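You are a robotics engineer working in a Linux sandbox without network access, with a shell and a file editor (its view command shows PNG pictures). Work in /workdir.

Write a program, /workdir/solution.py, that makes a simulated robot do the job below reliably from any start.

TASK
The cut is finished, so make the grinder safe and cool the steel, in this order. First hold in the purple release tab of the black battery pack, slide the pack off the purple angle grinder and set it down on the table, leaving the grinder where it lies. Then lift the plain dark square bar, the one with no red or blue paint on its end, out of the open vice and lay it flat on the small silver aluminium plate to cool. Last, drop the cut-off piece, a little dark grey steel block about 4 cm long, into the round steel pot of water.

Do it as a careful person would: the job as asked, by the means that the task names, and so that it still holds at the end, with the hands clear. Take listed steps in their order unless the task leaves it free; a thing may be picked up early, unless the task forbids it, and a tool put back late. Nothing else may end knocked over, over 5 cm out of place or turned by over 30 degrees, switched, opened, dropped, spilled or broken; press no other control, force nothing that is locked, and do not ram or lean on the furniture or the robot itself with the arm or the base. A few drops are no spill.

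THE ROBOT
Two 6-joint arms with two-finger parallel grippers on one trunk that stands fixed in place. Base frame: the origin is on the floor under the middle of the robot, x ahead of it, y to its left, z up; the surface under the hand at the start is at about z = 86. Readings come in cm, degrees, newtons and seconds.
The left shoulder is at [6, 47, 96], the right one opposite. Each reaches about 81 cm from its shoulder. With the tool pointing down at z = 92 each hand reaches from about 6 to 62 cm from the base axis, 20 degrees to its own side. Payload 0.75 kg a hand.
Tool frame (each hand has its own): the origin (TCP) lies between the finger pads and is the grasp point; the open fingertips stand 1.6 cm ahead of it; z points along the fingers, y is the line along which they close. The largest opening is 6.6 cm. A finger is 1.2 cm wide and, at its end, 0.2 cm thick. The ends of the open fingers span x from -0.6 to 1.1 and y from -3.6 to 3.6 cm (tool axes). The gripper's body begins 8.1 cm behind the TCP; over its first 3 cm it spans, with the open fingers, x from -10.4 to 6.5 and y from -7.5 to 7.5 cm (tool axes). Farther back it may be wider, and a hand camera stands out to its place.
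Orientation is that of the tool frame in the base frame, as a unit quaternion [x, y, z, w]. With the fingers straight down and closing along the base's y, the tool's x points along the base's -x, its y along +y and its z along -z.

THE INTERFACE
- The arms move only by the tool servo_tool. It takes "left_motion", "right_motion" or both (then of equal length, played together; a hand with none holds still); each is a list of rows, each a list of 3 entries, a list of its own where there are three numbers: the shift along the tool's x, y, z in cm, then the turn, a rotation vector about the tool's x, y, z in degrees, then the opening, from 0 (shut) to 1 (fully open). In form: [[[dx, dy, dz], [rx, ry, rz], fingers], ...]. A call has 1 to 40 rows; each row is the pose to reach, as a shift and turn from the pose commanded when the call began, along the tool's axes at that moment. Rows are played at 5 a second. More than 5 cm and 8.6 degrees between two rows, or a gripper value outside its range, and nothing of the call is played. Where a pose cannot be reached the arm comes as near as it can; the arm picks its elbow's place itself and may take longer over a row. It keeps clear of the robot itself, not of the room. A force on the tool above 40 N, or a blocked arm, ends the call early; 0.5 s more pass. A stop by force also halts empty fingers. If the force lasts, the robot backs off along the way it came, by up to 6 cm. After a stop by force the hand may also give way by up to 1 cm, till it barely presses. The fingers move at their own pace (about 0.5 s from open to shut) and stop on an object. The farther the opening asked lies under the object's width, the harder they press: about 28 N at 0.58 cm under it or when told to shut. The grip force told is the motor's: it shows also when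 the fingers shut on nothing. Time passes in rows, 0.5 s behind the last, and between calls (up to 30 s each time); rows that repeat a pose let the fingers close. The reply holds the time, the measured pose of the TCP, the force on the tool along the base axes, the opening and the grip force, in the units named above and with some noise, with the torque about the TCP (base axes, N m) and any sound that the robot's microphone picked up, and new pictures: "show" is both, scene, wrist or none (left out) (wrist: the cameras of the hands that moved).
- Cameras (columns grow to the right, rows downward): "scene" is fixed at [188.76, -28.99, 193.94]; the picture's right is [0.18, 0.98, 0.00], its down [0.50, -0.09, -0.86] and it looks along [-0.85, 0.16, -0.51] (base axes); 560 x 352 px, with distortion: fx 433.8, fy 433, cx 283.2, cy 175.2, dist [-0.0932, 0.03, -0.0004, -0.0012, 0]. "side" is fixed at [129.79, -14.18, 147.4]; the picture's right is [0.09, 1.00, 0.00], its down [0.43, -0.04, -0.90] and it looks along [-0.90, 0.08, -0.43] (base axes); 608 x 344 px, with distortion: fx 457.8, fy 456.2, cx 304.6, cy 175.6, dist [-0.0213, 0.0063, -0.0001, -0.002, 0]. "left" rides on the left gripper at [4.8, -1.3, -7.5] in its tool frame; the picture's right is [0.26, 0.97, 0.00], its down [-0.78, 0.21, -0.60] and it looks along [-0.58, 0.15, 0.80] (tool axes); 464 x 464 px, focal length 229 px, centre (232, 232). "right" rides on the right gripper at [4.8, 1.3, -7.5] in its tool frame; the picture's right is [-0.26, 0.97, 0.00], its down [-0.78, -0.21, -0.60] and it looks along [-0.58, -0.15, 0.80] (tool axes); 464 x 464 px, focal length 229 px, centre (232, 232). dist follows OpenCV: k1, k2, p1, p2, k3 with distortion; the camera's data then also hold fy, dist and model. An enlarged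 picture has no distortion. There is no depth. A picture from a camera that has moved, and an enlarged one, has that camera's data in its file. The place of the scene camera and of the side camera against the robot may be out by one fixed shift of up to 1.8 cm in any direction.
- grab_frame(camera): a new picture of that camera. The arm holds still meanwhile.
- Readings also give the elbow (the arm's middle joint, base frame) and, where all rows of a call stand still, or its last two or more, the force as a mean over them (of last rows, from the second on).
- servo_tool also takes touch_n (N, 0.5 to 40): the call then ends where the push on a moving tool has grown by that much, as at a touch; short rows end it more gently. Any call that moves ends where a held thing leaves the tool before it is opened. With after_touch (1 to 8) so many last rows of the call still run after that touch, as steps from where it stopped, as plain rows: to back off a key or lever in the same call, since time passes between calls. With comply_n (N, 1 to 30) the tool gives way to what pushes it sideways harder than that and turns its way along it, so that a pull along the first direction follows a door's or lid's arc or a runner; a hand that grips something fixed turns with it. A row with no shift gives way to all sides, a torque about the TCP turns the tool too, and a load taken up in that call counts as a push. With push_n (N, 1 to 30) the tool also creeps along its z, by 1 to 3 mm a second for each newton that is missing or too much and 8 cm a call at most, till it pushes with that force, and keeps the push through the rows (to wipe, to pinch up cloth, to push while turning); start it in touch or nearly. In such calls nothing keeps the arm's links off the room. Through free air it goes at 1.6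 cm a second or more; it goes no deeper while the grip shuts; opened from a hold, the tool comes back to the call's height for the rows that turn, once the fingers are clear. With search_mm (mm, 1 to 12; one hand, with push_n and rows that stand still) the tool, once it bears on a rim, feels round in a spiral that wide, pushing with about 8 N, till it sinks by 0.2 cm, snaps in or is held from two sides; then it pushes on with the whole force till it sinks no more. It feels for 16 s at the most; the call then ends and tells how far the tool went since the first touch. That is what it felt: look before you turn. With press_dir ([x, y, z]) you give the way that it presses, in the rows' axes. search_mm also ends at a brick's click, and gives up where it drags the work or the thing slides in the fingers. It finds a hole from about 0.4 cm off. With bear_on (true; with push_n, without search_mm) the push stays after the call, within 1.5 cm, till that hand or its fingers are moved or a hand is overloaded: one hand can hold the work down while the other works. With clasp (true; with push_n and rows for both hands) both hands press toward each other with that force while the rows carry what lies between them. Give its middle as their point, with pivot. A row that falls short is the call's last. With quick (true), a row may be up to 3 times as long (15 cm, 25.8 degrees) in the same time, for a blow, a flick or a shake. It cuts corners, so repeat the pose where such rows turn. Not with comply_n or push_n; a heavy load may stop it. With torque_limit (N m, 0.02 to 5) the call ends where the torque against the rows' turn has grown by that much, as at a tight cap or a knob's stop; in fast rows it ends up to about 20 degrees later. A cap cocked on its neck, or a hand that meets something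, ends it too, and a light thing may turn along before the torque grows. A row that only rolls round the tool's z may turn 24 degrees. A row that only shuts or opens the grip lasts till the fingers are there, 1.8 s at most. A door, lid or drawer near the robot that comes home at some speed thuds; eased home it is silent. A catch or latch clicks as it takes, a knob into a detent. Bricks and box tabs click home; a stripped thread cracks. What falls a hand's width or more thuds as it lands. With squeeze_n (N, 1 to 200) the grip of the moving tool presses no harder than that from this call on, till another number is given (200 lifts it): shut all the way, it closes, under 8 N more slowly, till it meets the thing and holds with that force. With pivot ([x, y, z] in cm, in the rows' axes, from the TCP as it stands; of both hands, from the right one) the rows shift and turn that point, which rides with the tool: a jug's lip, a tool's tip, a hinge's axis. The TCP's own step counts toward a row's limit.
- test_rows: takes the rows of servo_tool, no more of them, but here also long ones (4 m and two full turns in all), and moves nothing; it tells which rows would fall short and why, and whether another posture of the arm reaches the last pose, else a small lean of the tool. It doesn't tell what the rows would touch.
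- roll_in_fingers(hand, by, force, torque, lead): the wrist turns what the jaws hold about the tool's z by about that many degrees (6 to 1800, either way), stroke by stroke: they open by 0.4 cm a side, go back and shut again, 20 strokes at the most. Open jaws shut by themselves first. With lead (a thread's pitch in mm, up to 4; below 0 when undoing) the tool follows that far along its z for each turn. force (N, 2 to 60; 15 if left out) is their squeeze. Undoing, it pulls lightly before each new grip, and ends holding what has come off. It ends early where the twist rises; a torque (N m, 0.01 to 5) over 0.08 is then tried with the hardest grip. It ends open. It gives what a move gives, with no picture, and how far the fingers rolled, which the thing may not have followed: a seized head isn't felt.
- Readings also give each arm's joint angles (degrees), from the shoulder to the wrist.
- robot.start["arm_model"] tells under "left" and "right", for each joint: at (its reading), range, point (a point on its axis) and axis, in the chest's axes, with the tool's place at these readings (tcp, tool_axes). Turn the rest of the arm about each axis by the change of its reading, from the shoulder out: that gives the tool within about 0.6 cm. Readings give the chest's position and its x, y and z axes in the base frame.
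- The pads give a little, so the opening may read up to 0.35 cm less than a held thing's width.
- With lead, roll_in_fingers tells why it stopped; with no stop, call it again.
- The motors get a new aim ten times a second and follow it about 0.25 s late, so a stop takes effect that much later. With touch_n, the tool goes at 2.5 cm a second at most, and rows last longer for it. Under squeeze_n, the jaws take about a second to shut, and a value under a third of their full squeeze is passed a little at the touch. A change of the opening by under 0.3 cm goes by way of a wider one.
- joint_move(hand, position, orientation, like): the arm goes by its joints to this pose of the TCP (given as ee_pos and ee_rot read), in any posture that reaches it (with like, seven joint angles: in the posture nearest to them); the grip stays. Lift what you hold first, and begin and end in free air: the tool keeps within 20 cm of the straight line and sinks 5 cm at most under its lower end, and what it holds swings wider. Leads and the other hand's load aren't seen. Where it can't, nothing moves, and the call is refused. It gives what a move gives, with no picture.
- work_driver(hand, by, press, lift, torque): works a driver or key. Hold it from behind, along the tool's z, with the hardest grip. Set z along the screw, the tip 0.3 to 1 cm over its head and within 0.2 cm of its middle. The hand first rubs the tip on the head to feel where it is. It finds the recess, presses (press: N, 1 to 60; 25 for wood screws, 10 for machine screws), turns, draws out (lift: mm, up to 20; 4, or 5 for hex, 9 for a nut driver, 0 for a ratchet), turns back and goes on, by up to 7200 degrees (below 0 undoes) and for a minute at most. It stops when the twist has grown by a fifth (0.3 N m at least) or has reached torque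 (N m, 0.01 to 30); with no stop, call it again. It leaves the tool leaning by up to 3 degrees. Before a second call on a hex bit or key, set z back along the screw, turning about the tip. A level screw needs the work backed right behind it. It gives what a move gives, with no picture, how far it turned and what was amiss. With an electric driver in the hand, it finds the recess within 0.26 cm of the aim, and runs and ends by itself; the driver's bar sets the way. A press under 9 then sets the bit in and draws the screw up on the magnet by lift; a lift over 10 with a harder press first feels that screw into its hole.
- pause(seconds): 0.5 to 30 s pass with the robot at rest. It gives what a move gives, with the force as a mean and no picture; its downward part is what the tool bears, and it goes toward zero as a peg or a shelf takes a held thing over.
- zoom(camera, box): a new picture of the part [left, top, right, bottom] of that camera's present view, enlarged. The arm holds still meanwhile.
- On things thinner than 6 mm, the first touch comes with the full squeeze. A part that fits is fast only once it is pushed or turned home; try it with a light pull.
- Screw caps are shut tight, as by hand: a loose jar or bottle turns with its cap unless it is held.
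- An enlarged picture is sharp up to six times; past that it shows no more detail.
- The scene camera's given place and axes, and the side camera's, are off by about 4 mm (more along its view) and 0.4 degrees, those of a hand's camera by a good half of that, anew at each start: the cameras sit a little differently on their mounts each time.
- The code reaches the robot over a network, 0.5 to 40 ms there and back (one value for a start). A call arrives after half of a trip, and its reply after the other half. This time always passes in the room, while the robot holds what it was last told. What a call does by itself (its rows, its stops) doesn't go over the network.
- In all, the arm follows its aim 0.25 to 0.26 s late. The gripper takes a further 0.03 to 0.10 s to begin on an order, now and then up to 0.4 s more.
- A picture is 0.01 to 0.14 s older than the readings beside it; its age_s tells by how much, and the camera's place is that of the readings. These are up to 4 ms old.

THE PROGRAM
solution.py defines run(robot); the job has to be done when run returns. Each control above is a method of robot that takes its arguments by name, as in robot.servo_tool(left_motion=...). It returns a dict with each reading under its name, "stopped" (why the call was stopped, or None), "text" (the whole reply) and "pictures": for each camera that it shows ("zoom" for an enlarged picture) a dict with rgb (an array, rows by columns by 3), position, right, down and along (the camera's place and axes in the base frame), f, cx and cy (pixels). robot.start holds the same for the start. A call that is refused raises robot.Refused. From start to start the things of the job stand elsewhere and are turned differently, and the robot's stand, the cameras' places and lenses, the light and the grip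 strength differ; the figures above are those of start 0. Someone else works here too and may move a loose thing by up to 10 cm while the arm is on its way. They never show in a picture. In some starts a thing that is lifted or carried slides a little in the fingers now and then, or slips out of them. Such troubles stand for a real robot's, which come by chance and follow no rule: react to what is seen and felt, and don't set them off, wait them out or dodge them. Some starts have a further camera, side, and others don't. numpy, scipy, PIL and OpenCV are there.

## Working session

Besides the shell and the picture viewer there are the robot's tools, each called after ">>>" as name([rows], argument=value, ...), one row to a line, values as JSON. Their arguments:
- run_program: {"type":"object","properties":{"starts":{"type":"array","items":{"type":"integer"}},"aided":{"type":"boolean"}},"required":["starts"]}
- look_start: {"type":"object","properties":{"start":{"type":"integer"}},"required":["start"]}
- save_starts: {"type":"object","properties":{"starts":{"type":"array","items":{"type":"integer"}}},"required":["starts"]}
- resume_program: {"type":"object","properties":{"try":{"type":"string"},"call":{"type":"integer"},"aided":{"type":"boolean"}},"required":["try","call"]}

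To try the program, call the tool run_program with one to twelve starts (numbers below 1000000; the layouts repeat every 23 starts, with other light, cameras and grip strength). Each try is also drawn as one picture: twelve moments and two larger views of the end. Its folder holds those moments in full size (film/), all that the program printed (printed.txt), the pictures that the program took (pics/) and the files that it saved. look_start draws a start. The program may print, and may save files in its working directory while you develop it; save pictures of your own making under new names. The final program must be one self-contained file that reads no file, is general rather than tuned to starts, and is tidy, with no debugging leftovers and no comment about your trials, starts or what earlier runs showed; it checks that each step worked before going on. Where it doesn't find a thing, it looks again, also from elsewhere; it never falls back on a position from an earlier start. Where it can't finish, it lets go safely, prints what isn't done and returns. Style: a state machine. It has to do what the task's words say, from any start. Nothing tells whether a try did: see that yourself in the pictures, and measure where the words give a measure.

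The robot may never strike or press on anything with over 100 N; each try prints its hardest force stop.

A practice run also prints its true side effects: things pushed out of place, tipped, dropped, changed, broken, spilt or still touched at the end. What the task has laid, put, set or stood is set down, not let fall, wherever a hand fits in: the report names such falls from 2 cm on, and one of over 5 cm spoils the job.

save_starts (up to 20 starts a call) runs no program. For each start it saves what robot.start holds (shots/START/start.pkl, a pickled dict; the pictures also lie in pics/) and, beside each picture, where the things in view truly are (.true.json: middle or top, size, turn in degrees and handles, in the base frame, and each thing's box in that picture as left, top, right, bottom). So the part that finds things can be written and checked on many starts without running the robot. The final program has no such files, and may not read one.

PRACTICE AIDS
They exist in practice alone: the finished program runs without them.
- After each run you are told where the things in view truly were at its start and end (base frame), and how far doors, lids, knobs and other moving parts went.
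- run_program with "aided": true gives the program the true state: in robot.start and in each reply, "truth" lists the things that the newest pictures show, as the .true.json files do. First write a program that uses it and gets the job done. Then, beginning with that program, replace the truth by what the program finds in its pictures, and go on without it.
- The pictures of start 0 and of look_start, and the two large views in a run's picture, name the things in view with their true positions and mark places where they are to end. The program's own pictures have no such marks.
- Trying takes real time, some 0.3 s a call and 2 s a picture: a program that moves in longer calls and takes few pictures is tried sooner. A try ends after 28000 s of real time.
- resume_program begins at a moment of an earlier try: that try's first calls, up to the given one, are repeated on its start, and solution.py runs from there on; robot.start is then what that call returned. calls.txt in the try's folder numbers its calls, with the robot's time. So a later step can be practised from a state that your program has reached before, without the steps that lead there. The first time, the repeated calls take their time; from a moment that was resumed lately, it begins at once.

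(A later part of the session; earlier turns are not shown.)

```bash
cd /workdir && cat src/a_geom.py src/b_things.py src/c_vision.py
```

```text
from collections import Counter, namedtuple
from functools import lru_cache, partial
from itertools import islice, product

import cv2
import numpy as np
from scipy.spatial.transform import Rotation

# ---------------------------------------------------------------- geometry (cm, degrees)

X, Y, Z = np.eye(3)
DOWN = np.diag([-1.0, 1.0, -1.0])


def vec(*a):
    return np.array(a, float)


def unit(v):
    return v / (np.linalg.norm(v, axis=-1, keepdims=True) + 1e-12)


def rot(turn):
    x, y, z = np.radians(turn)
    angle = np.sqrt(x * x + y * y + z * z) + 1e-12
    K = np.array([[0, -z, y], [z, 0, -x], [-y, x, 0]]) / angle
    return np.eye(3) + np.sin(angle) * K + (1 - np.cos(angle)) * K @ K


def rotvec(R):
    return Rotation.from_matrix(R).as_rotvec(degrees=True)


def angle_about(axis, a, b):
    """The turn about `axis` that takes the direction a toward b."""
    return np.degrees(np.arctan2(np.linalg.det([axis, a, b]), a @ b - (a @ axis) * (b @ axis)))


def wrap(angle, period=360.0):
    return (angle + period / 2) % period - period / 2


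class Pose:
    """A rigid frame: `pose(points)` maps into the parent, `a @ b` chains, `~a` inverts."""

    def __init__(self, p=(0, 0, 0), R=None):
        self.p = np.array(p, float)
        self.R = np.eye(3) if R is None else np.array(R, float)

    def __call__(self, points):
        return np.asarray(points, float) @ self.R.T + self.p

    def __matmul__(self, other):
        return Pose(self(other.p), self.R @ other.R)

    def __invert__(self):
        return Pose(-self.R.T @ self.p, self.R.T)

    def moved(self, shift=(0, 0, 0), turn=(0, 0, 0)):
        """Shifted, and turned about its own origin, along the parent's axes."""
        return Pose(self.p + shift, rot(turn) @ self.R)

    @property
    def yaw(self):
        return np.degrees(np.arctan2(self.R[1, 0], self.R[0, 0]))


def placed(x, y, z, yaw):
    return Pose((x, y, z), rot(yaw * Z))


# ---------------------------------------------------------------- shapes

class Box:
    """A box with edges rounded by r. `weight` says how well its edges show (0: it only hides)."""

    def __init__(self, x, y, z, r=0.0, weight=1.0):
        self.lo, self.hi = np.array([x, y, z], float).T
        self.r, self.weight = r, weight

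    def edges(self, eye, spacing):
        lo, hi = self.lo + self.r, self.hi - self.r
        for k in range(3):
            i, j = (k + 1) % 3, (k + 2) % 3
            for si, sj in ((-1, -1), (-1, 1), (1, -1), (1, 1)):
                a, b = si * np.eye(3)[i], sj * np.eye(3)[j]
                middle = np.where(a + b > 0, hi, lo)
                middle[k] = (lo[k] + hi[k]) / 2
                to_eye = eye - middle
                facing = vec(to_eye @ a, to_eye @ b) - self.r
                if facing.max() <= 0:
                    continue
                length = hi[k] - lo[k]
                n = int(np.clip(round(length / (spacing * np.linalg.norm(to_eye))), 1, 40))
                tangent = np.eye(3)[k]
                if facing.min() > 0:
                    out, weight = unit(a + b), self.weight * (0.7 if self.r < 0.1 else 0.3)
                else:
                    out, weight = unit(np.cross(tangent, to_eye)), self.weight
                    out = out * np.sign(out @ (a + b))
                s = ((np.arange(n) + 0.5) / n - 0.5) * length
                yield middle + self.r * out + s[:, None] * tangent, np.tile(tangent, (n, 1)), length / n, weight

    def corners(self):
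        return np.array(list(product(*zip(self.lo, self.hi))))

    def hides(self, eye, points):
        margin = 0.3 * self.r + 0.02
        ray = points - eye
        ray = np.where(np.abs(ray) < 1e-9, 1e-9, ray)
        a, b = (self.lo + margin - eye) / ray, (self.hi - margin - eye) / ray
        near, far = np.minimum(a, b).max(1), np.maximum(a, b).min(1)
        return (near < far) & (near < 1) & (far > 0)

    def distance(self, points):
        q = np.maximum(self.lo - points, points - self.hi)
        return np.linalg.norm(np.maximum(q, 0), axis=-1) + np.minimum(q.max(-1), 0)


class Cylinder:
    """A cylinder along one of the frame's axes; `rings` are the ends whose outline shows."""

    def __init__(self, axis, centre, span, radius, weight=1.0, rings=(0, 1), sides=True, bore=-np.inf):
        self.k, self.span, self.radius, self.bore = axis, span, radius, bore
        self.weight, self.rings, self.sides = weight, rings, sides
        self.axis = np.eye(3)[axis]
        self.centre = np.insert(vec(*centre), axis, 0.0)

    def edges(self, eye, spacing):
        u, v = np.eye(3)[(self.k + 1) % 3], np.eye(3)[(self.k + 2) % 3]
        to_eye = eye - self.centre
        step = spacing * np.linalg.norm(to_eye - np.mean(self.span) * self.axis)
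        n = int(np.clip(2 * np.pi * self.radius / step, 8, 60))
        angle = 2 * np.pi * np.arange(n)[:, None] / n
        radial = np.cos(angle) * u + np.sin(angle) * v
        for end in self.rings:
            points = self.centre + self.span[end] * self.axis + self.radius * radial
            shows = (((eye - points) * radial).sum(1) > 0) | ((eye[self.k] - self.span[end]) * (end - 0.5) > 0)
            yield points[shows], np.cross(self.axis, radial)[shows], min(2 * np.pi / n, 0.3) * self.radius, self.weight
        across = to_eye - (to_eye @ self.axis) * self.axis
        cos = self.radius / np.linalg.norm(across)
        if self.sides and cos < 1:
            length = self.span[1] - self.span[0]
            n = int(np.clip(round(length / step), 1, 40))
            s = self.span[0] + (np.arange(n)[:, None] + 0.5) / n * length
            for side in (-1, 1):
                out = cos * unit(across) + side * np.sqrt(1 - cos ** 2) * np.cross(self.axis, unit(across))
                yield self.centre + self.radius * out + s * self.axis, np.tile(self.axis, (n, 1)), length / n, self.weight

    def corners(self):
        ring = [rot(turn * self.axis) @ np.roll(self.axis, 1) * self.radius for turn in range(0, 360, 20)]
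        return np.array([self.centre + end * self.axis + out for end in self.span for out in ring])

    def hides(self, eye, points):
        ray, start = points - eye, eye - self.centre
        along = np.where(np.abs(ray[:, self.k]) < 1e-9, 1e-9, ray[:, self.k])
        a, b = (self.span[0] + 0.02 - eye[self.k]) / along, (self.span[1] - 0.02 - eye[self.k]) / along
        ray, start = ray * (1 - self.axis), start * (1 - self.axis)
        qa, qb = (ray ** 2).sum(1) + 1e-12, ray @ start
        root = qb ** 2 - qa * (start @ start - (self.radius - 0.03) ** 2)
        half = np.sqrt(np.maximum(root, 0))
        near = np.maximum(np.minimum(a, b), (-qb - half) / qa)
        far = np.minimum(np.maximum(a, b), (-qb + half) / qa)
        through = [np.linalg.norm(start + t[:, None] * ray, axis=1) < self.bore for t in (near, np.minimum(far, 1))]
        return (root > 0) & (near < far) & (near < 1) & (far > 0) & ~(through[0] & through[1])

    def distance(self, points):
        along, out = points[..., self.k], np.linalg.norm((points - self.centre) * (1 - self.axis), axis=-1)
        q = np.stack([np.maximum(self.bore - out, out - self.radius),
                      np.maximum(self.span[0] - along, along - self.span[1])], -1)
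        return np.linalg.norm(np.maximum(q, 0), axis=-1) + np.minimum(q.max(-1), 0)


# ---------------------------------------------------------------- the things (origins under their middles)

TABLE = 86.0
FLOORS = {"grinder": 0.85, "vice": 8.5, "plate": 0.4}       # how high these bear what lies on them
PACK_SEAT = Pose((-14.0, 0, FLOORS["grinder"]))       # the pack on its rails, in the grinder's frame
SEATS = {"grinder": PACK_SEAT, "vice": Pose((-4.1, 0, FLOORS["vice"]), rot(90 * Z))}
FULCRUM = vec(2.7, 0, 7.57)                           # the top of the grinder's foot, in the seated pack's frame

# What a thing may lie on (None is the table) and how, the likeliest first.
UPRIGHT = Pose()
TOPPLED = (*(Pose((5.25 * side, 0, 2.6), rot(-90 * side * Y)) for side in (1, -1)),
           *(Pose((0, 5.25 * side, 3.55), rot(90 * side * X)) for side in (1, -1)))
PROPPED = (Pose(0.6 * Z, rot(10 * X)), Pose(0.6 * Z, rot(-10 * X)), Pose(0.45 * Z, rot(-10 * Y)))
BEDS = {"pack": [(None, UPRIGHT), ("grinder", UPRIGHT), *((None, rest) for rest in TOPPLED + PROPPED)],
        "bar": [("vice", UPRIGHT), ("plate", UPRIGHT), (None, UPRIGHT), ("vice", Pose(Z))],
        "piece": [(bed, UPRIGHT) for bed in (None, "plate")]}

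# `period` is the turn after which a thing looks the same; `step` is the grid on which it is sought;
# `proof` is the share of its edges that pictures must bear out for it to count as found.
Kind = namedtuple("Kind", "parts size period step proof")


def pack_parts(x=0.0, z=0.0):
    """The battery pack: body, grey shoe (toward +x), top of the release tab (toward -x) and lamps."""
    return [Box((x - 2.5, x + 2), (-3.55, 3.55), (z, z + 10.5), 0.5),
            Box((x + 2, x + 2.6), (-3, 3), (z + 0.3, z + 9.8), 0.2),
            Box((x - 3.17, x - 2.5), (-1.5, 1.5), (z + 10, z + 10.1)),
            *(Box((x - 1, x - 0.48), (y - 0.4, y + 0.4), (z + 10.5, z + 10.57)) for y in (-1.2, 0, 1.2))]


GRINDER = [Box((-11.1, -9), (-3.65, 3.65), (0.05, 8.42), 0.5),
           Box((-16.4, -11.1), (-3.4, 3.4), (0, 0.8), 0.2, 0.5),
           Cylinder(0, (0, 3.55), (-9, -1), 2.7, 1, ()),
           Cylinder(0, (0, 3.55), (1, 9), 3.1, 1, ()),
           Cylinder(2, (13.1, 0), (0, 8), 3.0, 0),
           Cylinder(1, (13.1, 3.3), (-14, -5), 1.4, 0.5, ()),
           Cylinder(2, (13.1, 0), (8.25, 8.45), 6.2, 1, (1,), False),
           Cylinder(2, (13.1, 0), (8.45, 8.5), 4.1, 1, (1,), False)]
VICE = [Box((-9.8, 9.8), (-7.5, 7.5), (0, 1.3), 0.4),
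        Box((-9.3, -5.3), (-5, 5), (1.3, 9.35), 0.4),
        Box((-6.1, -5.3), (-5, 5), (8.5, 9.5)),
        Box((-5.3, -2.9), (-5, 5), (1.4, 8.5)),
        Box((-2.3, 0.3), (-5, 5), (8.5, 9.5)),
        Box((0.3, 3.7), (-5, 5), (3.1, 9.4), 0.4),
        Box((-2.9, 9.7), (-4, 4), (1.4, 3)),
        Box((7.7, 9.7), (-2.4, 2.4), (3, 7.4), 0.4),
        Cylinder(0, (0, 5.6), (3.7, 14.5), 0.85, 0.3, ()),
        Cylinder(0, (0, 5.6), (14.5, 16.9), 1.2, 0.5),
        Box((15, 16.5), (-6.5, 6.5), (3.8, 7.4), 0, 0),
        *(Cylinder(2, (x, y), (1.3, 1.55), 1.05, 1, (1,), False) for x in (-7.3, 6.7) for y in (-6.2, 6.2))]
POT = [Cylinder(2, (0, 0), (0.3, 12.7), 6.2, 0.5, (0,), bore=5.9),
       Cylinder(2, (0, 0), (12.7, 12.9), 6.45, 1, (1,), False, bore=5.9),
       Cylinder(2, (0, 0), (12.9, 12.95), 5.9, 1, (1,), False, bore=5.9)]

KINDS = {"grinder with pack": Kind(GRINDER + pack_parts(*PACK_SEAT.p[::2]), vec(35, 13, 11), 360, 1.5, 0.42),
         "grinder": Kind(GRINDER, vec(35, 13, 9), 360, 1.5, 0.4),
         "pack": Kind(pack_parts(), vec(5.2, 7.1, 10.5), 360, 0.8, 0.55),
         "vice": Kind(VICE, vec(20, 15, 9.5), 360, 1.2, 0.48),
         "pot": Kind(POT, vec(13, 13, 13), 0, 0.8, 0.48),
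         "plate": Kind([Box((-7.5, 7.5), (-5, 5), (0, 0.4))], vec(15, 10, 0.4), 180, 0.8, 0.62),
         "bar": Kind([Box((-11, 11), (-0.6, 0.6), (0, 1.2))], vec(22, 1.2, 1.2), 180, 0.6, 0.55),
         "piece": Kind([Box((-2, 2), (-0.6, 0.6), (0, 1.2))], vec(4, 1.2, 1.2), 180, 0.4, 0.48)}


def lump(z0, x0, y0, z1, x1=None, y1=None):
    """The eight corners of a body whose rectangular section changes evenly from z0 to z1."""
    return np.array([(x, y, z) for z, xs, ys in ((z0, x0, y0), (z1, x1 or x0, y1 or y0)) for x in xs for y in ys], float)


def bounds(name):
    x, y, z = KINDS[name].size
    return lump(0, (-x / 2, x / 2), (-y / 2, y / 2), z)


def fill(corners, spacing=1.5):
    """Points spread through a lump."""
    cube = corners.reshape(2, 2, 2, 3)
    for axis in range(3):
        a, b = cube.take([0], axis), cube.take([1], axis)
        count = int(np.linalg.norm(b - a, axis=-1).max() / spacing) + 2
        cube = np.concatenate([a + (b - a) * s for s in np.linspace(0, 1, count)], axis)
    return cube.reshape(-1, 3)


# ---------------------------------------------------------------- pictures

# Points on the edges of things, each with the stretch of edge that it stands for.
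Marks = namedtuple("Marks", "points spans weights owner")


def outline(things, names, eye, spacing):
    """The edges of the named ones among the things (name: pose) that show from `eye`, about `spacing` radians apart."""
    parts = [(owner, part, pose) for owner, (name, pose) in enumerate(things.items()) for part in KINDS[name].parts]
    rows = [np.c_[pose(points), tangents @ pose.R.T * length, np.tile((weight, owner, k), (len(points), 1))]
            for k, (owner, part, pose) in enumerate(parts) if part.weight and list(things)[owner] in names
            for points, tangents, length, weight in part.edges((~pose)(eye), spacing)]
    rows = np.vstack(rows + [np.zeros((0, 9))])
    for k, (_, part, pose) in enumerate(parts):
        rows = rows[(rows[:, 8] == k) | ~part.hides((~pose)(eye), (~pose)(rows[:, :3]))]
    return Marks(rows[:, :3], rows[:, 3:6], rows[:, 6], rows[:, 7].astype(int))


def only(marks, chosen):
    return Marks(*(column[chosen] for column in marks))


class View:
    """One picture: where its camera is, and how plainly edges of each direction show in it."""

    DIRECTIONS = 12
    BLURS = vec(1.2, 1.8, 2.7, 4.0, 6.0)
    TONES = np.array([[0.3, 0.5, 0.2], [1, -1, 0], [-0.5, -0.5, 1]], "f4")

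    def __init__(self, camera, picture):
        self.camera, self.rgb = camera, picture["rgb"]
        self.f, self.centre = picture["f"], vec(picture["cx"], picture["cy"]) - 0.5
        axes = np.array([picture["right"], picture["down"], picture["along"]]).T
        self.told = self.pose = Pose(picture["position"], Rotation.from_matrix(axes).as_matrix())
        self.height, self.width = self.rgb.shape[:2]
        self.open = np.pad(np.ones((self.height - 6, self.width - 6), "u1"), 3)
        self.tones = cv2.GaussianBlur(np.log(self.rgb.astype("f4") + 25) @ self.TONES.T, (0, 0), 0.7)
        self.ridges, self.faint = self.find_ridges()
        self.blurred = {}

    def find_ridges(self):
        """For each direction, thin lines where the picture changes across it; and the change that is just noise."""
        dx, dy = (cv2.Sobel(self.tones, cv2.CV_32F, i, 1 - i, scale=1 / 8) for i in (1, 0))
        v, u = np.mgrid[-5:6, -5:6]
        strengths, crests = [], []
        for angle in np.pi * np.arange(self.DIRECTIONS) / self.DIRECTIONS:
            c, s = float(np.cos(angle)), float(np.sin(angle))
            streak = np.exp(-0.5 * ((u * c + v * s) / 2.5) ** 2 - 0.5 * ((v * c - u * s) / 0.5) ** 2)
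            change = cv2.filter2D(dy * c - dx * s, -1, streak / streak.sum())
            strength = np.sqrt(cv2.transform(change * change, np.ones((1, 3))))
            beside = [cv2.warpAffine(strength, np.array([[1, 0, -k * s], [0, 1, k * c]]), (self.width, self.height))
                      for k in (-1, 1)]
            strengths.append(strength)
            crests.append((strength >= beside[0]) & (strength > beside[1]))
        strengths = np.array(strengths)
        faint = 0.006 + 2 * float(np.median(strengths[:, ::4, ::4]))
        crests = np.array(crests) & (strengths > 0.85 * strengths.max(0))
        return crests * strengths ** 2 / (strengths ** 2 + faint ** 2), faint

    def evidence(self, blur):
        """For each direction and pixel, up to 1 for an edge of that direction within `blur` pixels."""
        blur = self.BLURS[np.abs(np.log(self.BLURS / blur)).argmin()]
        if blur not in self.blurred:
            near = np.array([cv2.GaussianBlur(layer * self.open, (0, 0), blur) for layer in self.ridges])
            near = np.minimum(near * np.float32(2.5 * blur), 1)
            self.blurred[blur] = 1.25 * (near - near.mean(0))
        return self.blurred[blur]

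    def depth(self, points):
        return (points - self.pose.p) @ self.pose.R[:, 2]

    def project(self, points):
        local = (points - self.pose.p) @ self.pose.R
        return self.f * local[..., :2] / np.maximum(local[..., 2:], 0.3) + self.centre

    def cover(self, mask, points, margin):
        """Clears in `mask` what the hull of `points` hides, and `margin` pixels round it."""
        points = points[self.depth(points) > 0.5]
        if len(points) > 2:
            hull = cv2.convexHull(np.clip(self.project(points), -9000, 9000).astype("i4"))
            cv2.fillConvexPoly(mask, hull, 0)
            cv2.polylines(mask, [hull], True, 0, int(2 * margin) + 1)

    def index(self, u, v):
        return np.clip(v + 0.5, 0, self.height - 1).astype("i4") * self.width + np.clip(u + 0.5, 0, self.width - 1).astype("i4")

    def shows(self, points):
        return (self.open.take(self.index(*self.project(points).T)) > 0) & (self.depth(points) > 1)

    def colourful(self, points):
        """Which of the points show in a strong colour."""
        hues = self.tones.reshape(-1, 3)[:, 1:]
        return np.linalg.norm(hues[self.index(*self.project(points).T)] - np.median(hues[::50], 0), axis=1) > 0.4

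    def strokes(self, marks):
        """The marks in pixels: places, half stretches, offsets of their direction's layer, and weights."""
        places = self.project(marks.points)
        halves = self.project(marks.points + marks.spans / 2) - places
        layers = np.round(np.arctan2(halves[:, 1], halves[:, 0]) / np.pi * self.DIRECTIONS).astype("i4") % self.DIRECTIONS
        weights = marks.weights * np.minimum(np.linalg.norm(halves, axis=1) / 4, 1)
        return places, halves, layers * self.open.size, weights

    def match(self, marks, reach):
        """For each mark: its normal, how far along that the picture's edge lies, and how sure that is."""
        places, halves, _, _ = self.strokes(marks)
        normals = unit(halves) @ np.array([[0, 1.0], [-1, 0]])
        offsets = np.arange(-int(2.5 * reach + 2), int(2.5 * reach + 2) + 0.1, 0.5)
        grid = (places[:, None, None] + offsets[:, None, None] * normals[:, None, None]
                + np.linspace(-0.8, 0.8, 5)[:, None] * halves[:, None, None])
        profile = cv2.remap(self.tones, grid.reshape(len(places), -1, 2).astype("f4"), None, cv2.INTER_LINEAR,
                            borderMode=cv2.BORDER_REPLICATE).reshape(len(places), -1, 5, 3).mean(2)
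        change = np.linalg.norm(profile[:, 2:] - profile[:, :-2], axis=-1)
        a, b, c = change[:, :-2], change[:, 1:-1], change[:, 2:]
        peaks = offsets[2:-2] + 0.5 * np.clip(0.5 * (a - c) / (a - 2 * b + c - 1e-9), -0.5, 0.5)
        votes = ((b >= a) & (b > c)) * b ** 2 / (b ** 2 + (1.5 * self.faint) ** 2) * (1 + 5 * np.minimum(b, 0.2))
        votes = votes * np.exp(-0.5 * (peaks / reach) ** 2)
        total = votes.sum(1)
        return normals, (votes * peaks).sum(1) / (total + 1e-9), total / (total + 0.3)


class Search:
    """Seeks one thing in several views at once; `rest` is its pose but for a shift and turn on the level."""

    def __init__(self, name, rest, views, masks):
        self.name, self.kind, self.rest = name, KINDS[name], rest
        self.views, self.masks = views, masks
        self.layers = {}

    def rate(self, x, y, yaw, shifts, tolerance):
        """The share of the thing's edges that the pictures bear out, for each shift from (x, y)."""
        pose, total = placed(x, y, 0, yaw) @ self.rest, np.zeros(len(shifts), "c8")
        slack = np.abs(shifts).max() + self.kind.size.max() / 2
        for k, (view, mask) in enumerate(zip(self.views, self.masks)):
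            depth, place = view.depth(pose.p), view.project(pose.p)
            beyond = np.maximum(-place, place - (view.width, view.height)).max()
            if depth < 2 or beyond > 2 * slack * view.f / depth:
                continue
            blur = view.BLURS[np.abs(np.log(view.BLURS * depth / (tolerance * view.f))).argmin()]
            if (k, blur) not in self.layers:
                self.layers[k, blur] = ((view.evidence(blur) + np.complex64(1j)) * mask).ravel()
            spacing = np.clip(self.kind.size.max() / 12 / depth, 3 / view.f, None)
            marks = outline({self.name: pose}, [self.name], view.pose.p, spacing)
            _, halves, layers, _ = view.strokes(marks)
            weights = marks.weights * np.linalg.norm(halves, axis=1)
            local = ((marks.points - view.pose.p) @ view.pose.R).astype("f4")
            moved = (shifts @ view.pose.R[:2]).astype("f4")
            scale = np.float32(view.f) / np.maximum(moved[:, 2:] + local[:, 2], 0.3)
            u, v = ((moved[:, i:i + 1] + local[:, i]) * scale + np.float32(view.centre[i]) for i in (0, 1))
            total += self.layers[k, blur].take(layers + view.index(u, v)) @ (weights / (weights.sum() + 1e-9)).astype("c8")
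        return total.real / np.maximum(total.imag + 0.1, 0.75)

    def best(self, x, y, yaws, reach, step, tolerance):
        line = np.arange(-round(reach / step), round(reach / step) + 1) * step
        shifts = np.stack(np.meshgrid(line, line), -1).reshape(-1, 2)
        for yaw in yaws:
            rates = self.rate(x, y, yaw, shifts, tolerance)
            yield rates.max(), x + shifts[rates.argmax(), 0], y + shifts[rates.argmax(), 1], yaw

    def run(self, centre, reach, yaw=0.0, swing=180.0):
        """The likeliest places within `reach` (x, y) of `centre` and `swing` of `yaw`, as (rate, pose), best first."""
        step, period = self.kind.step, self.kind.period
        turn = np.degrees(2.6 * step / np.hypot(*self.kind.size[:2]))
        swing = min(swing, period / 2)
        yaws = yaw + np.linspace(-swing, swing, 2 * int(np.ceil(swing / turn)) + 1)
        side = max(0.4 * min(np.linalg.norm(view.pose.p - centre) for view in self.views), 8.0)
        counts = np.ceil(2 * np.ones(2) * reach / side).astype(int)
        xs, ys = (centre[i] + (np.ones(2) * reach)[i] * ((2 * np.arange(n) + 1) / n - 1) for i, n in enumerate(counts))
        rough = sorted((found for x in xs for y in ys
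                        for found in self.best(x, y, yaws, np.max(reach / counts), step, 0.5 * step)), reverse=True)
        leads = []
        for found in rough:
            if len(leads) < 5 / step and all(np.hypot(found[1] - lead[1], found[2] - lead[2]) > 2.5
                                             or abs(wrap(found[3] - lead[3], period or 1)) > 3 * turn for lead in leads):
                leads.append(found)
        for share, tolerance in ((0.4, 0.3 * step), (0.15, 0.15)):
            turns = share * turn * (np.arange(-2, 3) if period else np.zeros(1))
            leads = [max(self.best(x, y, yaw + turns, 3 * share * step, share * step, tolerance)) for _, x, y, yaw in leads]
        return [(float(rate), placed(x, y, 0, yaw) @ self.rest) for rate, x, y, yaw in sorted(leads, reverse=True)]
```

```bash
cd /workdir && cat src/d_arm.py src/e_world.py
```

```text
# ---------------------------------------------------------------- an arm

TIPS = 1.6        # how far the fingertips stand ahead of the TCP
WIDEST = 6.6
EYE = vec(4.8, 0, -7.5)
FINGER = np.array([(x * side, y, z) for z, section in ((TIPS, ((0.6, 0), (0.6, 0.25))), (-4.6, ((2.8, 0.4), (1.7, 2.2))),
                                                       (-8.1, ((2.2, -0.3), (2, 2.6))))
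                   for side in (-1, 1) for x, y in section])
HOUSING = [lump(-8.1, (-2.8, 2.8), (-7.5, 7.5), -11.3),
           lump(-9.4, (-11.1, -6), (-2.2, 2.2), -13.6),
           lump(-11, (-7, 2.8), (-2.6, 2.6), -14),
           lump(-14, (-2.8, 2.8), (-2.8, 2.8), -22),
           lump(-7.3, (2.8, 6.5), (-2.4, 2.4), -10)]


def fingers(opening):
    """The fingers as lumps in the tool's frame."""
    return [(FINGER[first:first + 8] + opening / 2 * Y) * (1, side, 1) for side in (-1, 1) for first in (0, 4)]


@lru_cache
def hand_points(opening):
    return np.vstack([fill(part, 1) for part in fingers(opening)] + [fill(part, 2) for part in HOUSING])


class Trouble(Exception):
    """A step did not go as planned."""


class Lost(Trouble):
    """A thing was sought everywhere in vain."""


class Arm:
    """Moves one hand to true poses, allowing for the joints' offsets, sag and friction."""

    def __init__(self, robot, side):
        self.robot, self.side = robot, side
        model = robot.start["arm_model"][side]
        chest = Pose(robot.start["chest position"], np.array(robot.start["chest axes"]).T)
        self.used = [i for i, (lo, hi) in enumerate(model["range"]) if hi > lo]
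        self.home = np.array(model["at"])[self.used]
        self.limits = np.array(model["range"])[self.used]
        self.points = chest(model["point"])[self.used]
        self.axes = unit(np.array(model["axis"])[self.used] @ chest.R.T)
        self.tool = chest @ Pose(model["tcp"], Rotation.from_matrix(np.array(model["tool_axes"]).T).as_matrix())
        self.shoulder = self.points[1]
        self.offset = np.zeros(6)         # true joint angles less the readings
        self.opening = WIDEST             # what the fingers are told
        self.load = None                  # the held thing's name, and its pose in the tool's frame
        self.heard = ""
        self.read(robot.start)
        self.goal, self.play = self.q, np.zeros(6)

    def read(self, reply):
        self.q = np.array(reply[self.side + "_joint angles"])[self.used]
        self.width = reply[self.side + "_gripper_width"]

    # ---- kinematics

    def links(self, q):
        frames = [Pose()]
        for axis, point, turn in zip(self.axes, self.points, q - self.home):
            R = rot(axis * turn)
            frames.append(frames[-1] @ Pose(point - R @ point, R))
        return frames

    def fk(self, q):
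        return self.links(q)[-1] @ self.tool

    @property
    def pose(self):
        return self.fk(self.q + self.offset)

    def hinges(self, q):
        """Each joint's axis and a point on it."""
        return [(frame.R @ axis, frame(point)) for frame, axis, point in zip(self.links(q), self.axes, self.points)]

    def ik(self, pose, stretch=0.98):
        """The readings that put the tool truly at `pose`, elbow up; None if there are none."""
        a, (_, shoulder, elbow, _, wrist, _) = self.axes, self.points
        aim = (pose @ ~self.tool)(wrist) - shoulder
        upper, fore = elbow - shoulder, wrist - elbow
        cos = (aim @ aim - upper @ upper - fore @ fore) / (2 * np.linalg.norm(upper) * np.linalg.norm(fore))
        if abs(cos) > stretch:
            return None
        d = np.zeros(6)
        d[0] = angle_about(a[0], np.cross(a[1], Z), aim)
        d[2] = np.degrees(np.arccos(cos)) - angle_about(a[2], upper, fore)
        d[1] = angle_about(a[1], upper + rot(a[2] * d[2]) @ fore, rot(-a[0] * d[0]) @ aim)
        rest = (rot(a[0] * d[0]) @ rot(a[1] * d[1]) @ rot(a[2] * d[2])).T @ pose.R @ self.tool.R.T
        roll = rest @ a[5]
        d[3] = angle_about(a[3], a[5], roll)
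        d[4] = angle_about(a[4], a[5], rot(-a[3] * d[3]) @ roll)
        d[5] = angle_about(a[5], a[4], (rot(a[3] * d[3]) @ rot(a[4] * d[4])).T @ rest @ a[4])
        q = wrap(self.home + d - self.offset)
        return q if np.all((q > self.limits[:, 0] + 2) & (q < self.limits[:, 1] - 2)) and q[4] > 10 else None

    def easy_ik(self, pose):
        """As ik, but only for postures that leave room to move about."""
        q = self.ik(pose, 0.92)
        roomy = q is not None and np.all((q > self.limits[:, 0] + 10) & (q < self.limits[:, 1] - 8))
        return q if roomy and q[4] > 22 and abs(q[3]) < 80 else None

    # ---- its shape

    def limbs(self, q):
        """The upper arm and the forearm as lumps in the base frame."""
        _, (axis, shoulder), (_, elbow), _, (_, wrist), _ = self.hinges(q + self.offset)
        return [Pose(a, np.c_[np.cross(axis, unit(b - a)), axis, unit(b - a)])(
            lump(-3, (-thick, thick), (-thick, thick), np.linalg.norm(b - a) + 3))
            for a, b, thick in ((shoulder, elbow, 5.5), (elbow, wrist, 3.5))]

    def held(self):
        return [self.load[1](bounds(self.load[0]))] if self.load else []

    def body(self, q):
        """Points through the forearm, the hand and its load."""
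        hand = np.vstack([hand_points(self.opening)] + [fill(part) for part in self.held()])
        return np.vstack([self.fk(q + self.offset)(hand), fill(self.limbs(q)[1], 5)])

    # ---- motion

    def give(self, q):
        """How far each joint sags at `q`, and how far friction holds it back from there."""
        out = np.linalg.norm((self.links(q)[4](self.points[4]) - self.shoulder)[:2])
        return vec(0, 0.6 + 0.024 * out, 0.45, 0, 0, 0), vec(0.15, 0.05 + 0.023 * out, 0.48, 0.25, 0.25, 0.2)

    def follow(self, path, free=True, hold=2):
        """Plays joint goals. A `free` move is one through air, so where it ends tells how the joints sag."""
        back = ~self.fk(self.goal - self.give(self.goal)[0] + self.play)
        previous, rows = self.q if free else self.goal, []
        for q in path:
            sag, friction = self.give(q)
            self.play = np.clip(self.play + 10 * (q - previous), -friction, friction)
            step, previous = back @ self.fk(q - sag + self.play), q
            rows.append([step.p.tolist(), rotvec(step.R).tolist(), self.opening / WIDEST])
        reply = self.robot.servo_tool(**{self.side + "_motion": rows + rows[-1:] * hold})
        self.read(reply)
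        self.heard += str(reply.get("heard", ""))
        self.goal = self.q if free or reply["stopped"] else path[-1]
        self.play = sag if reply["stopped"] else np.clip(self.play + path[-1] - self.goal, -friction, friction)
        if reply["stopped"]:
            raise Trouble(reply["stopped"])

    def straight(self, start, end, step):
        """Joint goals along the straight line between two poses; None if it leaves the arm's reach."""
        shift, turn = end.p - start.p, rotvec(end.R @ start.R.T)
        count = min(int(max(np.linalg.norm(shift), np.linalg.norm(turn) / 2.5) / step) + 1, 36)
        path = [self.ik(start.moved(shift * k / count, turn * k / count)) for k in range(1, count + 1)]
        return None if any(q is None for q in path) else path

    def line(self, end, step=1.2, free=True):
        path = self.straight(self.pose if free else self.fk(self.goal + self.offset), end, step)
        if path is None:
            raise Trouble("a pose is out of reach")
        self.follow(path, free)

    def settle(self, pose, within=0.2, tries=3):
        for _ in range(tries):
            if np.linalg.norm(self.pose.p - pose.p) > within:
                self.line(pose)

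    def swing(self, corners):
        """Goes by the joints through the given readings."""
        path = [self.q]
        for q in corners:
            start, end = self.fk(path[-1]), self.fk(q)
            count = int(max(np.abs((q - path[-1]) / (2, 2, 3, 4, 4, 5)).max(), np.linalg.norm(end.p - start.p) / 2.2,
                            np.linalg.norm(rotvec(end.R @ start.R.T)) / 5)) + 1
            path += list(np.linspace(path[-1], q, count + 1)[1:])
        for first in range(1, len(path), 24):
            self.follow(path[first:first + 24])

    def grip(self, opening):
        """Opens or shuts the fingers where the hand is."""
        self.opening = opening
        self.follow([self.goal], free=False, hold=5)

    def lower(self, pose, farthest):
        """Goes down past `pose` until something bears the hand up, then stops pressing."""
        self.line(pose.moved(1.0 * Z), 0.5)
        start = self.pose
        for depth in np.arange(0.35, 1.0 + farthest, 0.35):
            self.line(start.moved(-depth * Z), free=False)
            if self.pose.p[2] - (start.p[2] - depth) > 0.55:
                return self.follow([self.q])
        raise Trouble("nothing bore the load where it was to be set down")


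# ---------------------------------------------------------------- what is known of the scene

class World:
    """A Kalman filter over the things' places, the joints' offsets and the cameras' mounting errors."""

    def __init__(self, arms):
        self.arms = arms
        self.anchors = {}                 # the poses of the things that are known, as they were found
        self.traces = {}                  # the last places of those that are no longer known
        self.random = np.random.default_rng(0)
        spreads = {name: (1, 1, 1) for name in KINDS}
        spreads.update({camera: (0.35,) * 3 + (0.3,) * 3 for camera in ("scene", "side")})
        for side in arms:
            spreads.update({side: (0.15,) * 3 + (0.2,) * 3, side + " joints": (2, 0.4, 0.5, 4, 1.5, 3.5)})
        ends = np.cumsum([len(spread) for spread in spreads.values()])
        self.slots = {key: slice(end - len(spread), end) for (key, spread), end in zip(spreads.items(), ends)}
        self.x = np.zeros(ends[-1])
        self.P = np.diag(np.concatenate(list(spreads.values())) ** 2.0)
        shared = np.zeros((len(self.x), 3))
        shared[self.slots["scene"]][:3] = shared[self.slots["side"]][:3] = 0.8 * np.eye(3)
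        self.P += shared @ shared.T
        self.last_q = {side: arm.q for side, arm in arms.items()}
        for arm in arms.values():         # the readings are off by degrees, but only by millimetres at the fingers
            typical = Pose(arm.shoulder + 41 * X, DOWN)
            rows = np.zeros((3, len(self.x)))
            rows[:, self.slots[arm.side + " joints"]] = np.radians(
                [np.cross(axis, typical.p - point) for axis, point in arm.hinges(arm.ik(typical))]).T
            self.P = self.narrowed(rows.T @ rows / 0.5 ** 2)

    def narrowed(self, information):
        P = np.linalg.solve(np.eye(len(self.x)) + self.P @ information, self.P)
        return (P + P.T) / 2

    def __contains__(self, name):
        return name in self.anchors

    def __getitem__(self, name):
        x, y, yaw = self.x[self.slots[name]]
        return self.anchors[name].moved((x, y, 0), yaw * Z)

    def put(self, name, pose, spread=0.7):
        slot = self.slots[name]
        self.anchors[name] = pose
        self.x[slot] = self.P[slot, :] = self.P[:, slot] = 0
        self.P[slot, slot] = np.diag([spread, spread, np.degrees(2 * spread / KINDS[name].size[0])]) ** 2

    def forget(self, name):
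        if name in self:
            self.traces[name] = self[name].p
            del self.anchors[name]

    def last_place(self, name):
        return self[name].p if name in self else self.traces.get(name)

    def room(self, points, *skip):
        """How near the points come to any known thing but those named, up to 10."""
        gaps = [10.0]
        for name in set(self.anchors) - set(skip):
            local = (~self[name])(points)
            local = local[np.linalg.norm(local, axis=1) < KINDS[name].size.max() + 10]
            gaps += [part.distance(local).min() for part in KINDS[name].parts if len(local)]
        return min(gaps)

    def doubt(self, arm):
        """How uncertain the hand's orientation still is, in degrees."""
        slot = self.slots[arm.side + " joints"]
        axes = np.array([axis for axis, _ in arm.hinges(arm.q)])
        return np.sqrt(np.trace(axes.T @ self.P[slot, slot] @ axes))

    # ---- from the unknowns to pixels

    def aim(self, view):
        """Gives the view its camera's pose as now estimated."""
        error = self.x[self.slots[view.camera]]
        view.pose = view.told @ Pose(error[:3], rot(error[3:])) if view.camera in self.arms else view.told.moved(*error.reshape(2, 3))
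        if view.camera in self.arms:
            arm = self.arms[view.camera]
            view.pose = arm.fk(view.q + self.x[self.slots[arm.side + " joints"]]) @ ~arm.fk(view.q) @ view.pose

    def marks(self, view, names, pixels, supposed=()):
        """The visible edges of the named things, where they are known or `supposed` to be."""
        self.aim(view)
        things = {name: self[name] for name in self.anchors} | dict(supposed)
        marks = outline(things, names, view.pose.p, pixels / view.f)
        return only(marks, view.shows(marks.points))

    def jacobian(self, view, marks):
        """How far each mark moves in the picture for a unit of each unknown."""
        speed = np.zeros((len(marks.points), len(self.x), 3))

        def turning(axis, origin):
            return np.radians(np.cross(axis, marks.points - origin))

        axes = view.pose.R.T if view.camera in self.arms else np.eye(3)
        first = self.slots[view.camera].start
        for k, axis in enumerate(axes):
            speed[:, first + k], speed[:, first + 3 + k] = -axis, -turning(axis, view.pose.p)
        if view.camera in self.arms:
            arm, slot = self.arms[view.camera], self.slots[view.camera + " joints"]
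            speed[:, slot] = -np.stack([turning(*hinge) for hinge in arm.hinges(view.q + self.x[slot])], 1)
        for owner, name in enumerate(self.anchors):
            own, first = marks.owner == owner, self.slots[name].start
            speed[own, first], speed[own, first + 1] = X, Y
            speed[own, first + 2] = turning(Z, self[name].p)[own] * bool(KINDS[name].period)
        local, speed = (marks.points - view.pose.p) @ view.pose.R, speed @ view.pose.R
        flow = speed[..., :2] - speed[..., 2:] * (local[:, None, :2] / local[:, None, 2:])
        return (view.f * flow / local[:, None, 2:]).transpose(0, 2, 1)

    # ---- learning from a picture

    def align(self, view, names, prior):
        """Moves the unknowns, within their uncertainty, to where the edges fit the picture best."""
        root = np.linalg.cholesky(self.P)
        for spread in (1.3, 0.3):
            marks = self.marks(view, names, 12)
            if len(marks.points) < 8:
                return
            flow = self.jacobian(view, marks) @ root
            _, sizes, basis = np.linalg.svd(flow.reshape(-1, len(self.x)), full_matrices=False)
            sizes = sizes / np.sqrt(len(flow))
            if sizes[0] * spread < 1.3:
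                return
            basis, sizes = basis[sizes > 0.4], sizes[sizes > 0.4]
            flow, so_far = (flow @ basis.T).astype("f4"), basis @ np.linalg.solve(root, self.x - prior)
            places, _, layers, weights = view.strokes(marks)
            best, step = np.zeros((1, len(sizes))), np.full(len(sizes), spread)
            for blur in view.BLURS[view.BLURS <= sizes[0] * spread][::-1]:
                count = (3000 if len(best) > 1 else 12000) // len(best)
                trials = np.repeat(best, count, 0)
                trials = np.vstack([0 * step, best, trials + step * self.random.normal(size=trials.shape)]).astype("f4")
                u, v = (np.float32(places[:, i]) + trials @ flow[:, i].T for i in (0, 1))
                rates = view.evidence(blur).take(layers + view.index(u, v)) @ np.float32(weights / (weights.sum() + 10))
                best = trials[np.argsort(((trials + so_far) ** 2).sum(1) / 250 - rates)[:40]]
                step = np.minimum(0.5 * step, 0.6 * blur / sizes)
            self.x = self.x + root @ (best[0] @ basis)

    def refine(self, view, names, prior):
        """Draws the edges onto the picture's; gives the uncertainty that is left."""
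        P = self.P
        for reach in (3, 2, 1.5, 1.2, 1):
            marks = self.marks(view, names, 8)
            if not len(marks.points):
                break
            normals, offsets, sure = view.match(marks, reach)
            weights = view.strokes(marks)[3]
            weights = weights * sure / (1 + np.bincount(marks.owner, weights) / 25)[marks.owner]
            weights = weights / (0.7 ** 2 + (0.06 * view.f / view.depth(marks.points)) ** 2)
            J = np.einsum("ni,nik->nk", normals, self.jacobian(view, marks))
            P = self.narrowed(J.T @ (J * weights[:, None]))
            self.x = prior + P @ (J.T @ (weights * (offsets + J @ (self.x - prior))))
        return P

    def support(self, views, names, supposed=()):
        """For each named thing in view: the share of its edges that the pictures bear out, and their amount."""
        owners = list(self.anchors | dict(supposed))
        amounts, sums = np.zeros((2, len(owners)))
        for view in views:
            marks = self.marks(view, names, 8, supposed)
            places, _, layers, weights = view.strokes(marks)
            found = view.evidence(1.8).take(layers + view.index(*places.T))
            np.add.at(amounts, marks.owner, weights)
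            np.add.at(sums, marks.owner, weights * found)
        return {name: (total / amount, amount) for name, total, amount in zip(owners, sums, amounts) if amount > 1}

    def share(self, views, name, pose):
        """How well the views bear out a thing at that pose, from 0 to 1."""
        share, amount = self.support(views, [name], {name: pose}).get(name, (0, 0))
        return share * min(amount / (2 * KINDS[name].size[0]), 1)

    def suspicion(self, views, name, pose):
        """What speaks against a would-be bar or piece: it is inside something, part of something longer, or painted."""
        if name not in ("bar", "piece"):
            return 0.0
        length, _, height = KINDS[name].size
        if self.room(pose(np.linspace(-0.5, 0.5, 20)[:, None] * length * X + height / 2 * Z), name) < -0.3:
            return 0.4
        if name == "piece":
            return max(0.1, *(self.share(views, name, pose @ Pose(x * X)) for x in (-4.6, 4.6))) - 0.1
        for view in views:
            along = (~pose)(self.marks(view, [name], 4, {name: pose}).points)[:, 0]
            for end in (along[along < -8], along[along > 8]):
                if len(end) > 3 and view.colourful(pose(0.95 * end[:, None] * X + height / 2 * Z)).mean() > 0.4:
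                    return 1.0
        return 0.0

    def absorb(self, view, names):
        """Learns from those of the named things that one view shows where they were."""
        prior = self.x.copy()
        self.align(view, names, prior)
        P = self.refine(view, names, prior)
        support = self.support([view], names)
        borne_out = [name for name, (share, _) in support.items() if share > 0.25]
        if not borne_out:
            self.x, P = prior, self.P
        elif len(borne_out) < len(support):
            P = self.refine(view, borne_out, prior)
        self.P = P
        for side, arm in self.arms.items():
            arm.offset = self.x[self.slots[side + " joints"]].copy()

    def admit(self, view):
        """Readies a new picture: blanks the robot out of it and allows for play in the joints."""
        view.q = self.arms[view.camera].q if view.camera in self.arms else None
        self.aim(view)
        for side, arm in self.arms.items():
            own = side == view.camera
            if own:
                travel = min(np.abs(arm.q - self.last_q[side]).max() / 15, 1.0)
                slot, self.last_q[side] = self.slots[side + " joints"], arm.q
                self.P[slot, slot] += (0.1 + travel) * np.diag(vec(0.12, 0.1, 0.1, 0.2, 0.2, 0.2) ** 2)
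            shape = fingers(arm.width) + arm.held() + ([] if own else HOUSING)
            for corners in [arm.pose(part) for part in shape] + ([] if own else arm.limbs(arm.q)):
                view.cover(view.open, fill(corners, 4), 8 if own else 3)

    def uncovered(self, view, *names):
        """The part of a view that neither the robot nor a known thing takes up, but for those named."""
        mask = view.open.copy()
        self.aim(view)
        for other in set(self.anchors) - {"plate", *names}:
            for part in KINDS[other].parts:
                view.cover(mask, self[other](part.corners()), 2)
        return mask

    def search(self, name, on, rest, views, centre, reach, **turned):
        """The likeliest places of a thing that lies on the table, or on the thing named by `on`."""
        masks = [self.uncovered(view, name, on) for view in views]
        return Search(name, rest.moved((TABLE + FLOORS.get(on, 0)) * Z), views, masks).run(centre, reach, **turned)

    def pot_floor(self, view):
        """A map of the pot's floor: how much darker each place shows in the view than what lies round it."""
        pot, line = self["pot"], np.arange(-6.5, 6.6, 0.2)
        floor = vec(*product(line, line, [1.2]))
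        self.aim(view)
        seen = view.shows(pot(floor)) & ~POT[0].hides((~pot)(view.pose.p), floor) & (np.hypot(*floor.T[:2]) < POT[0].bore)
        seen = cv2.erode(seen.astype("u1").reshape(len(line), -1), np.ones((3, 3)))
        tone = view.tones[..., 0].take(view.index(*view.project(pot(floor)).T)).reshape(seen.shape)
        dark = cv2.morphologyEx(tone * seen, cv2.MORPH_BLACKHAT, cv2.getStructuringElement(cv2.MORPH_ELLIPSE, (13, 13)))
        return cv2.erode(dark * seen, np.ones((3, 3)))

    def clutter(self, views, patches):
        """For each patch of points on the table: how much edge shows there, from 0 where it is bare to 1."""
        total, count = np.zeros(len(patches)), np.zeros(len(patches))
        for view in views:
            mask, edges = self.uncovered(view), cv2.dilate(view.ridges.max(0), np.ones((5, 5))) > 0.7
            for k, points in enumerate(patches):
                pixels = view.index(*view.project(points).T)
                pixels = pixels[(mask.take(pixels) > 0) & (view.depth(points) > 1)]
                total[k], count[k] = total[k] + edges.take(pixels).sum(), count[k] + len(pixels)
        return (total + 1) / (count + 1)
```

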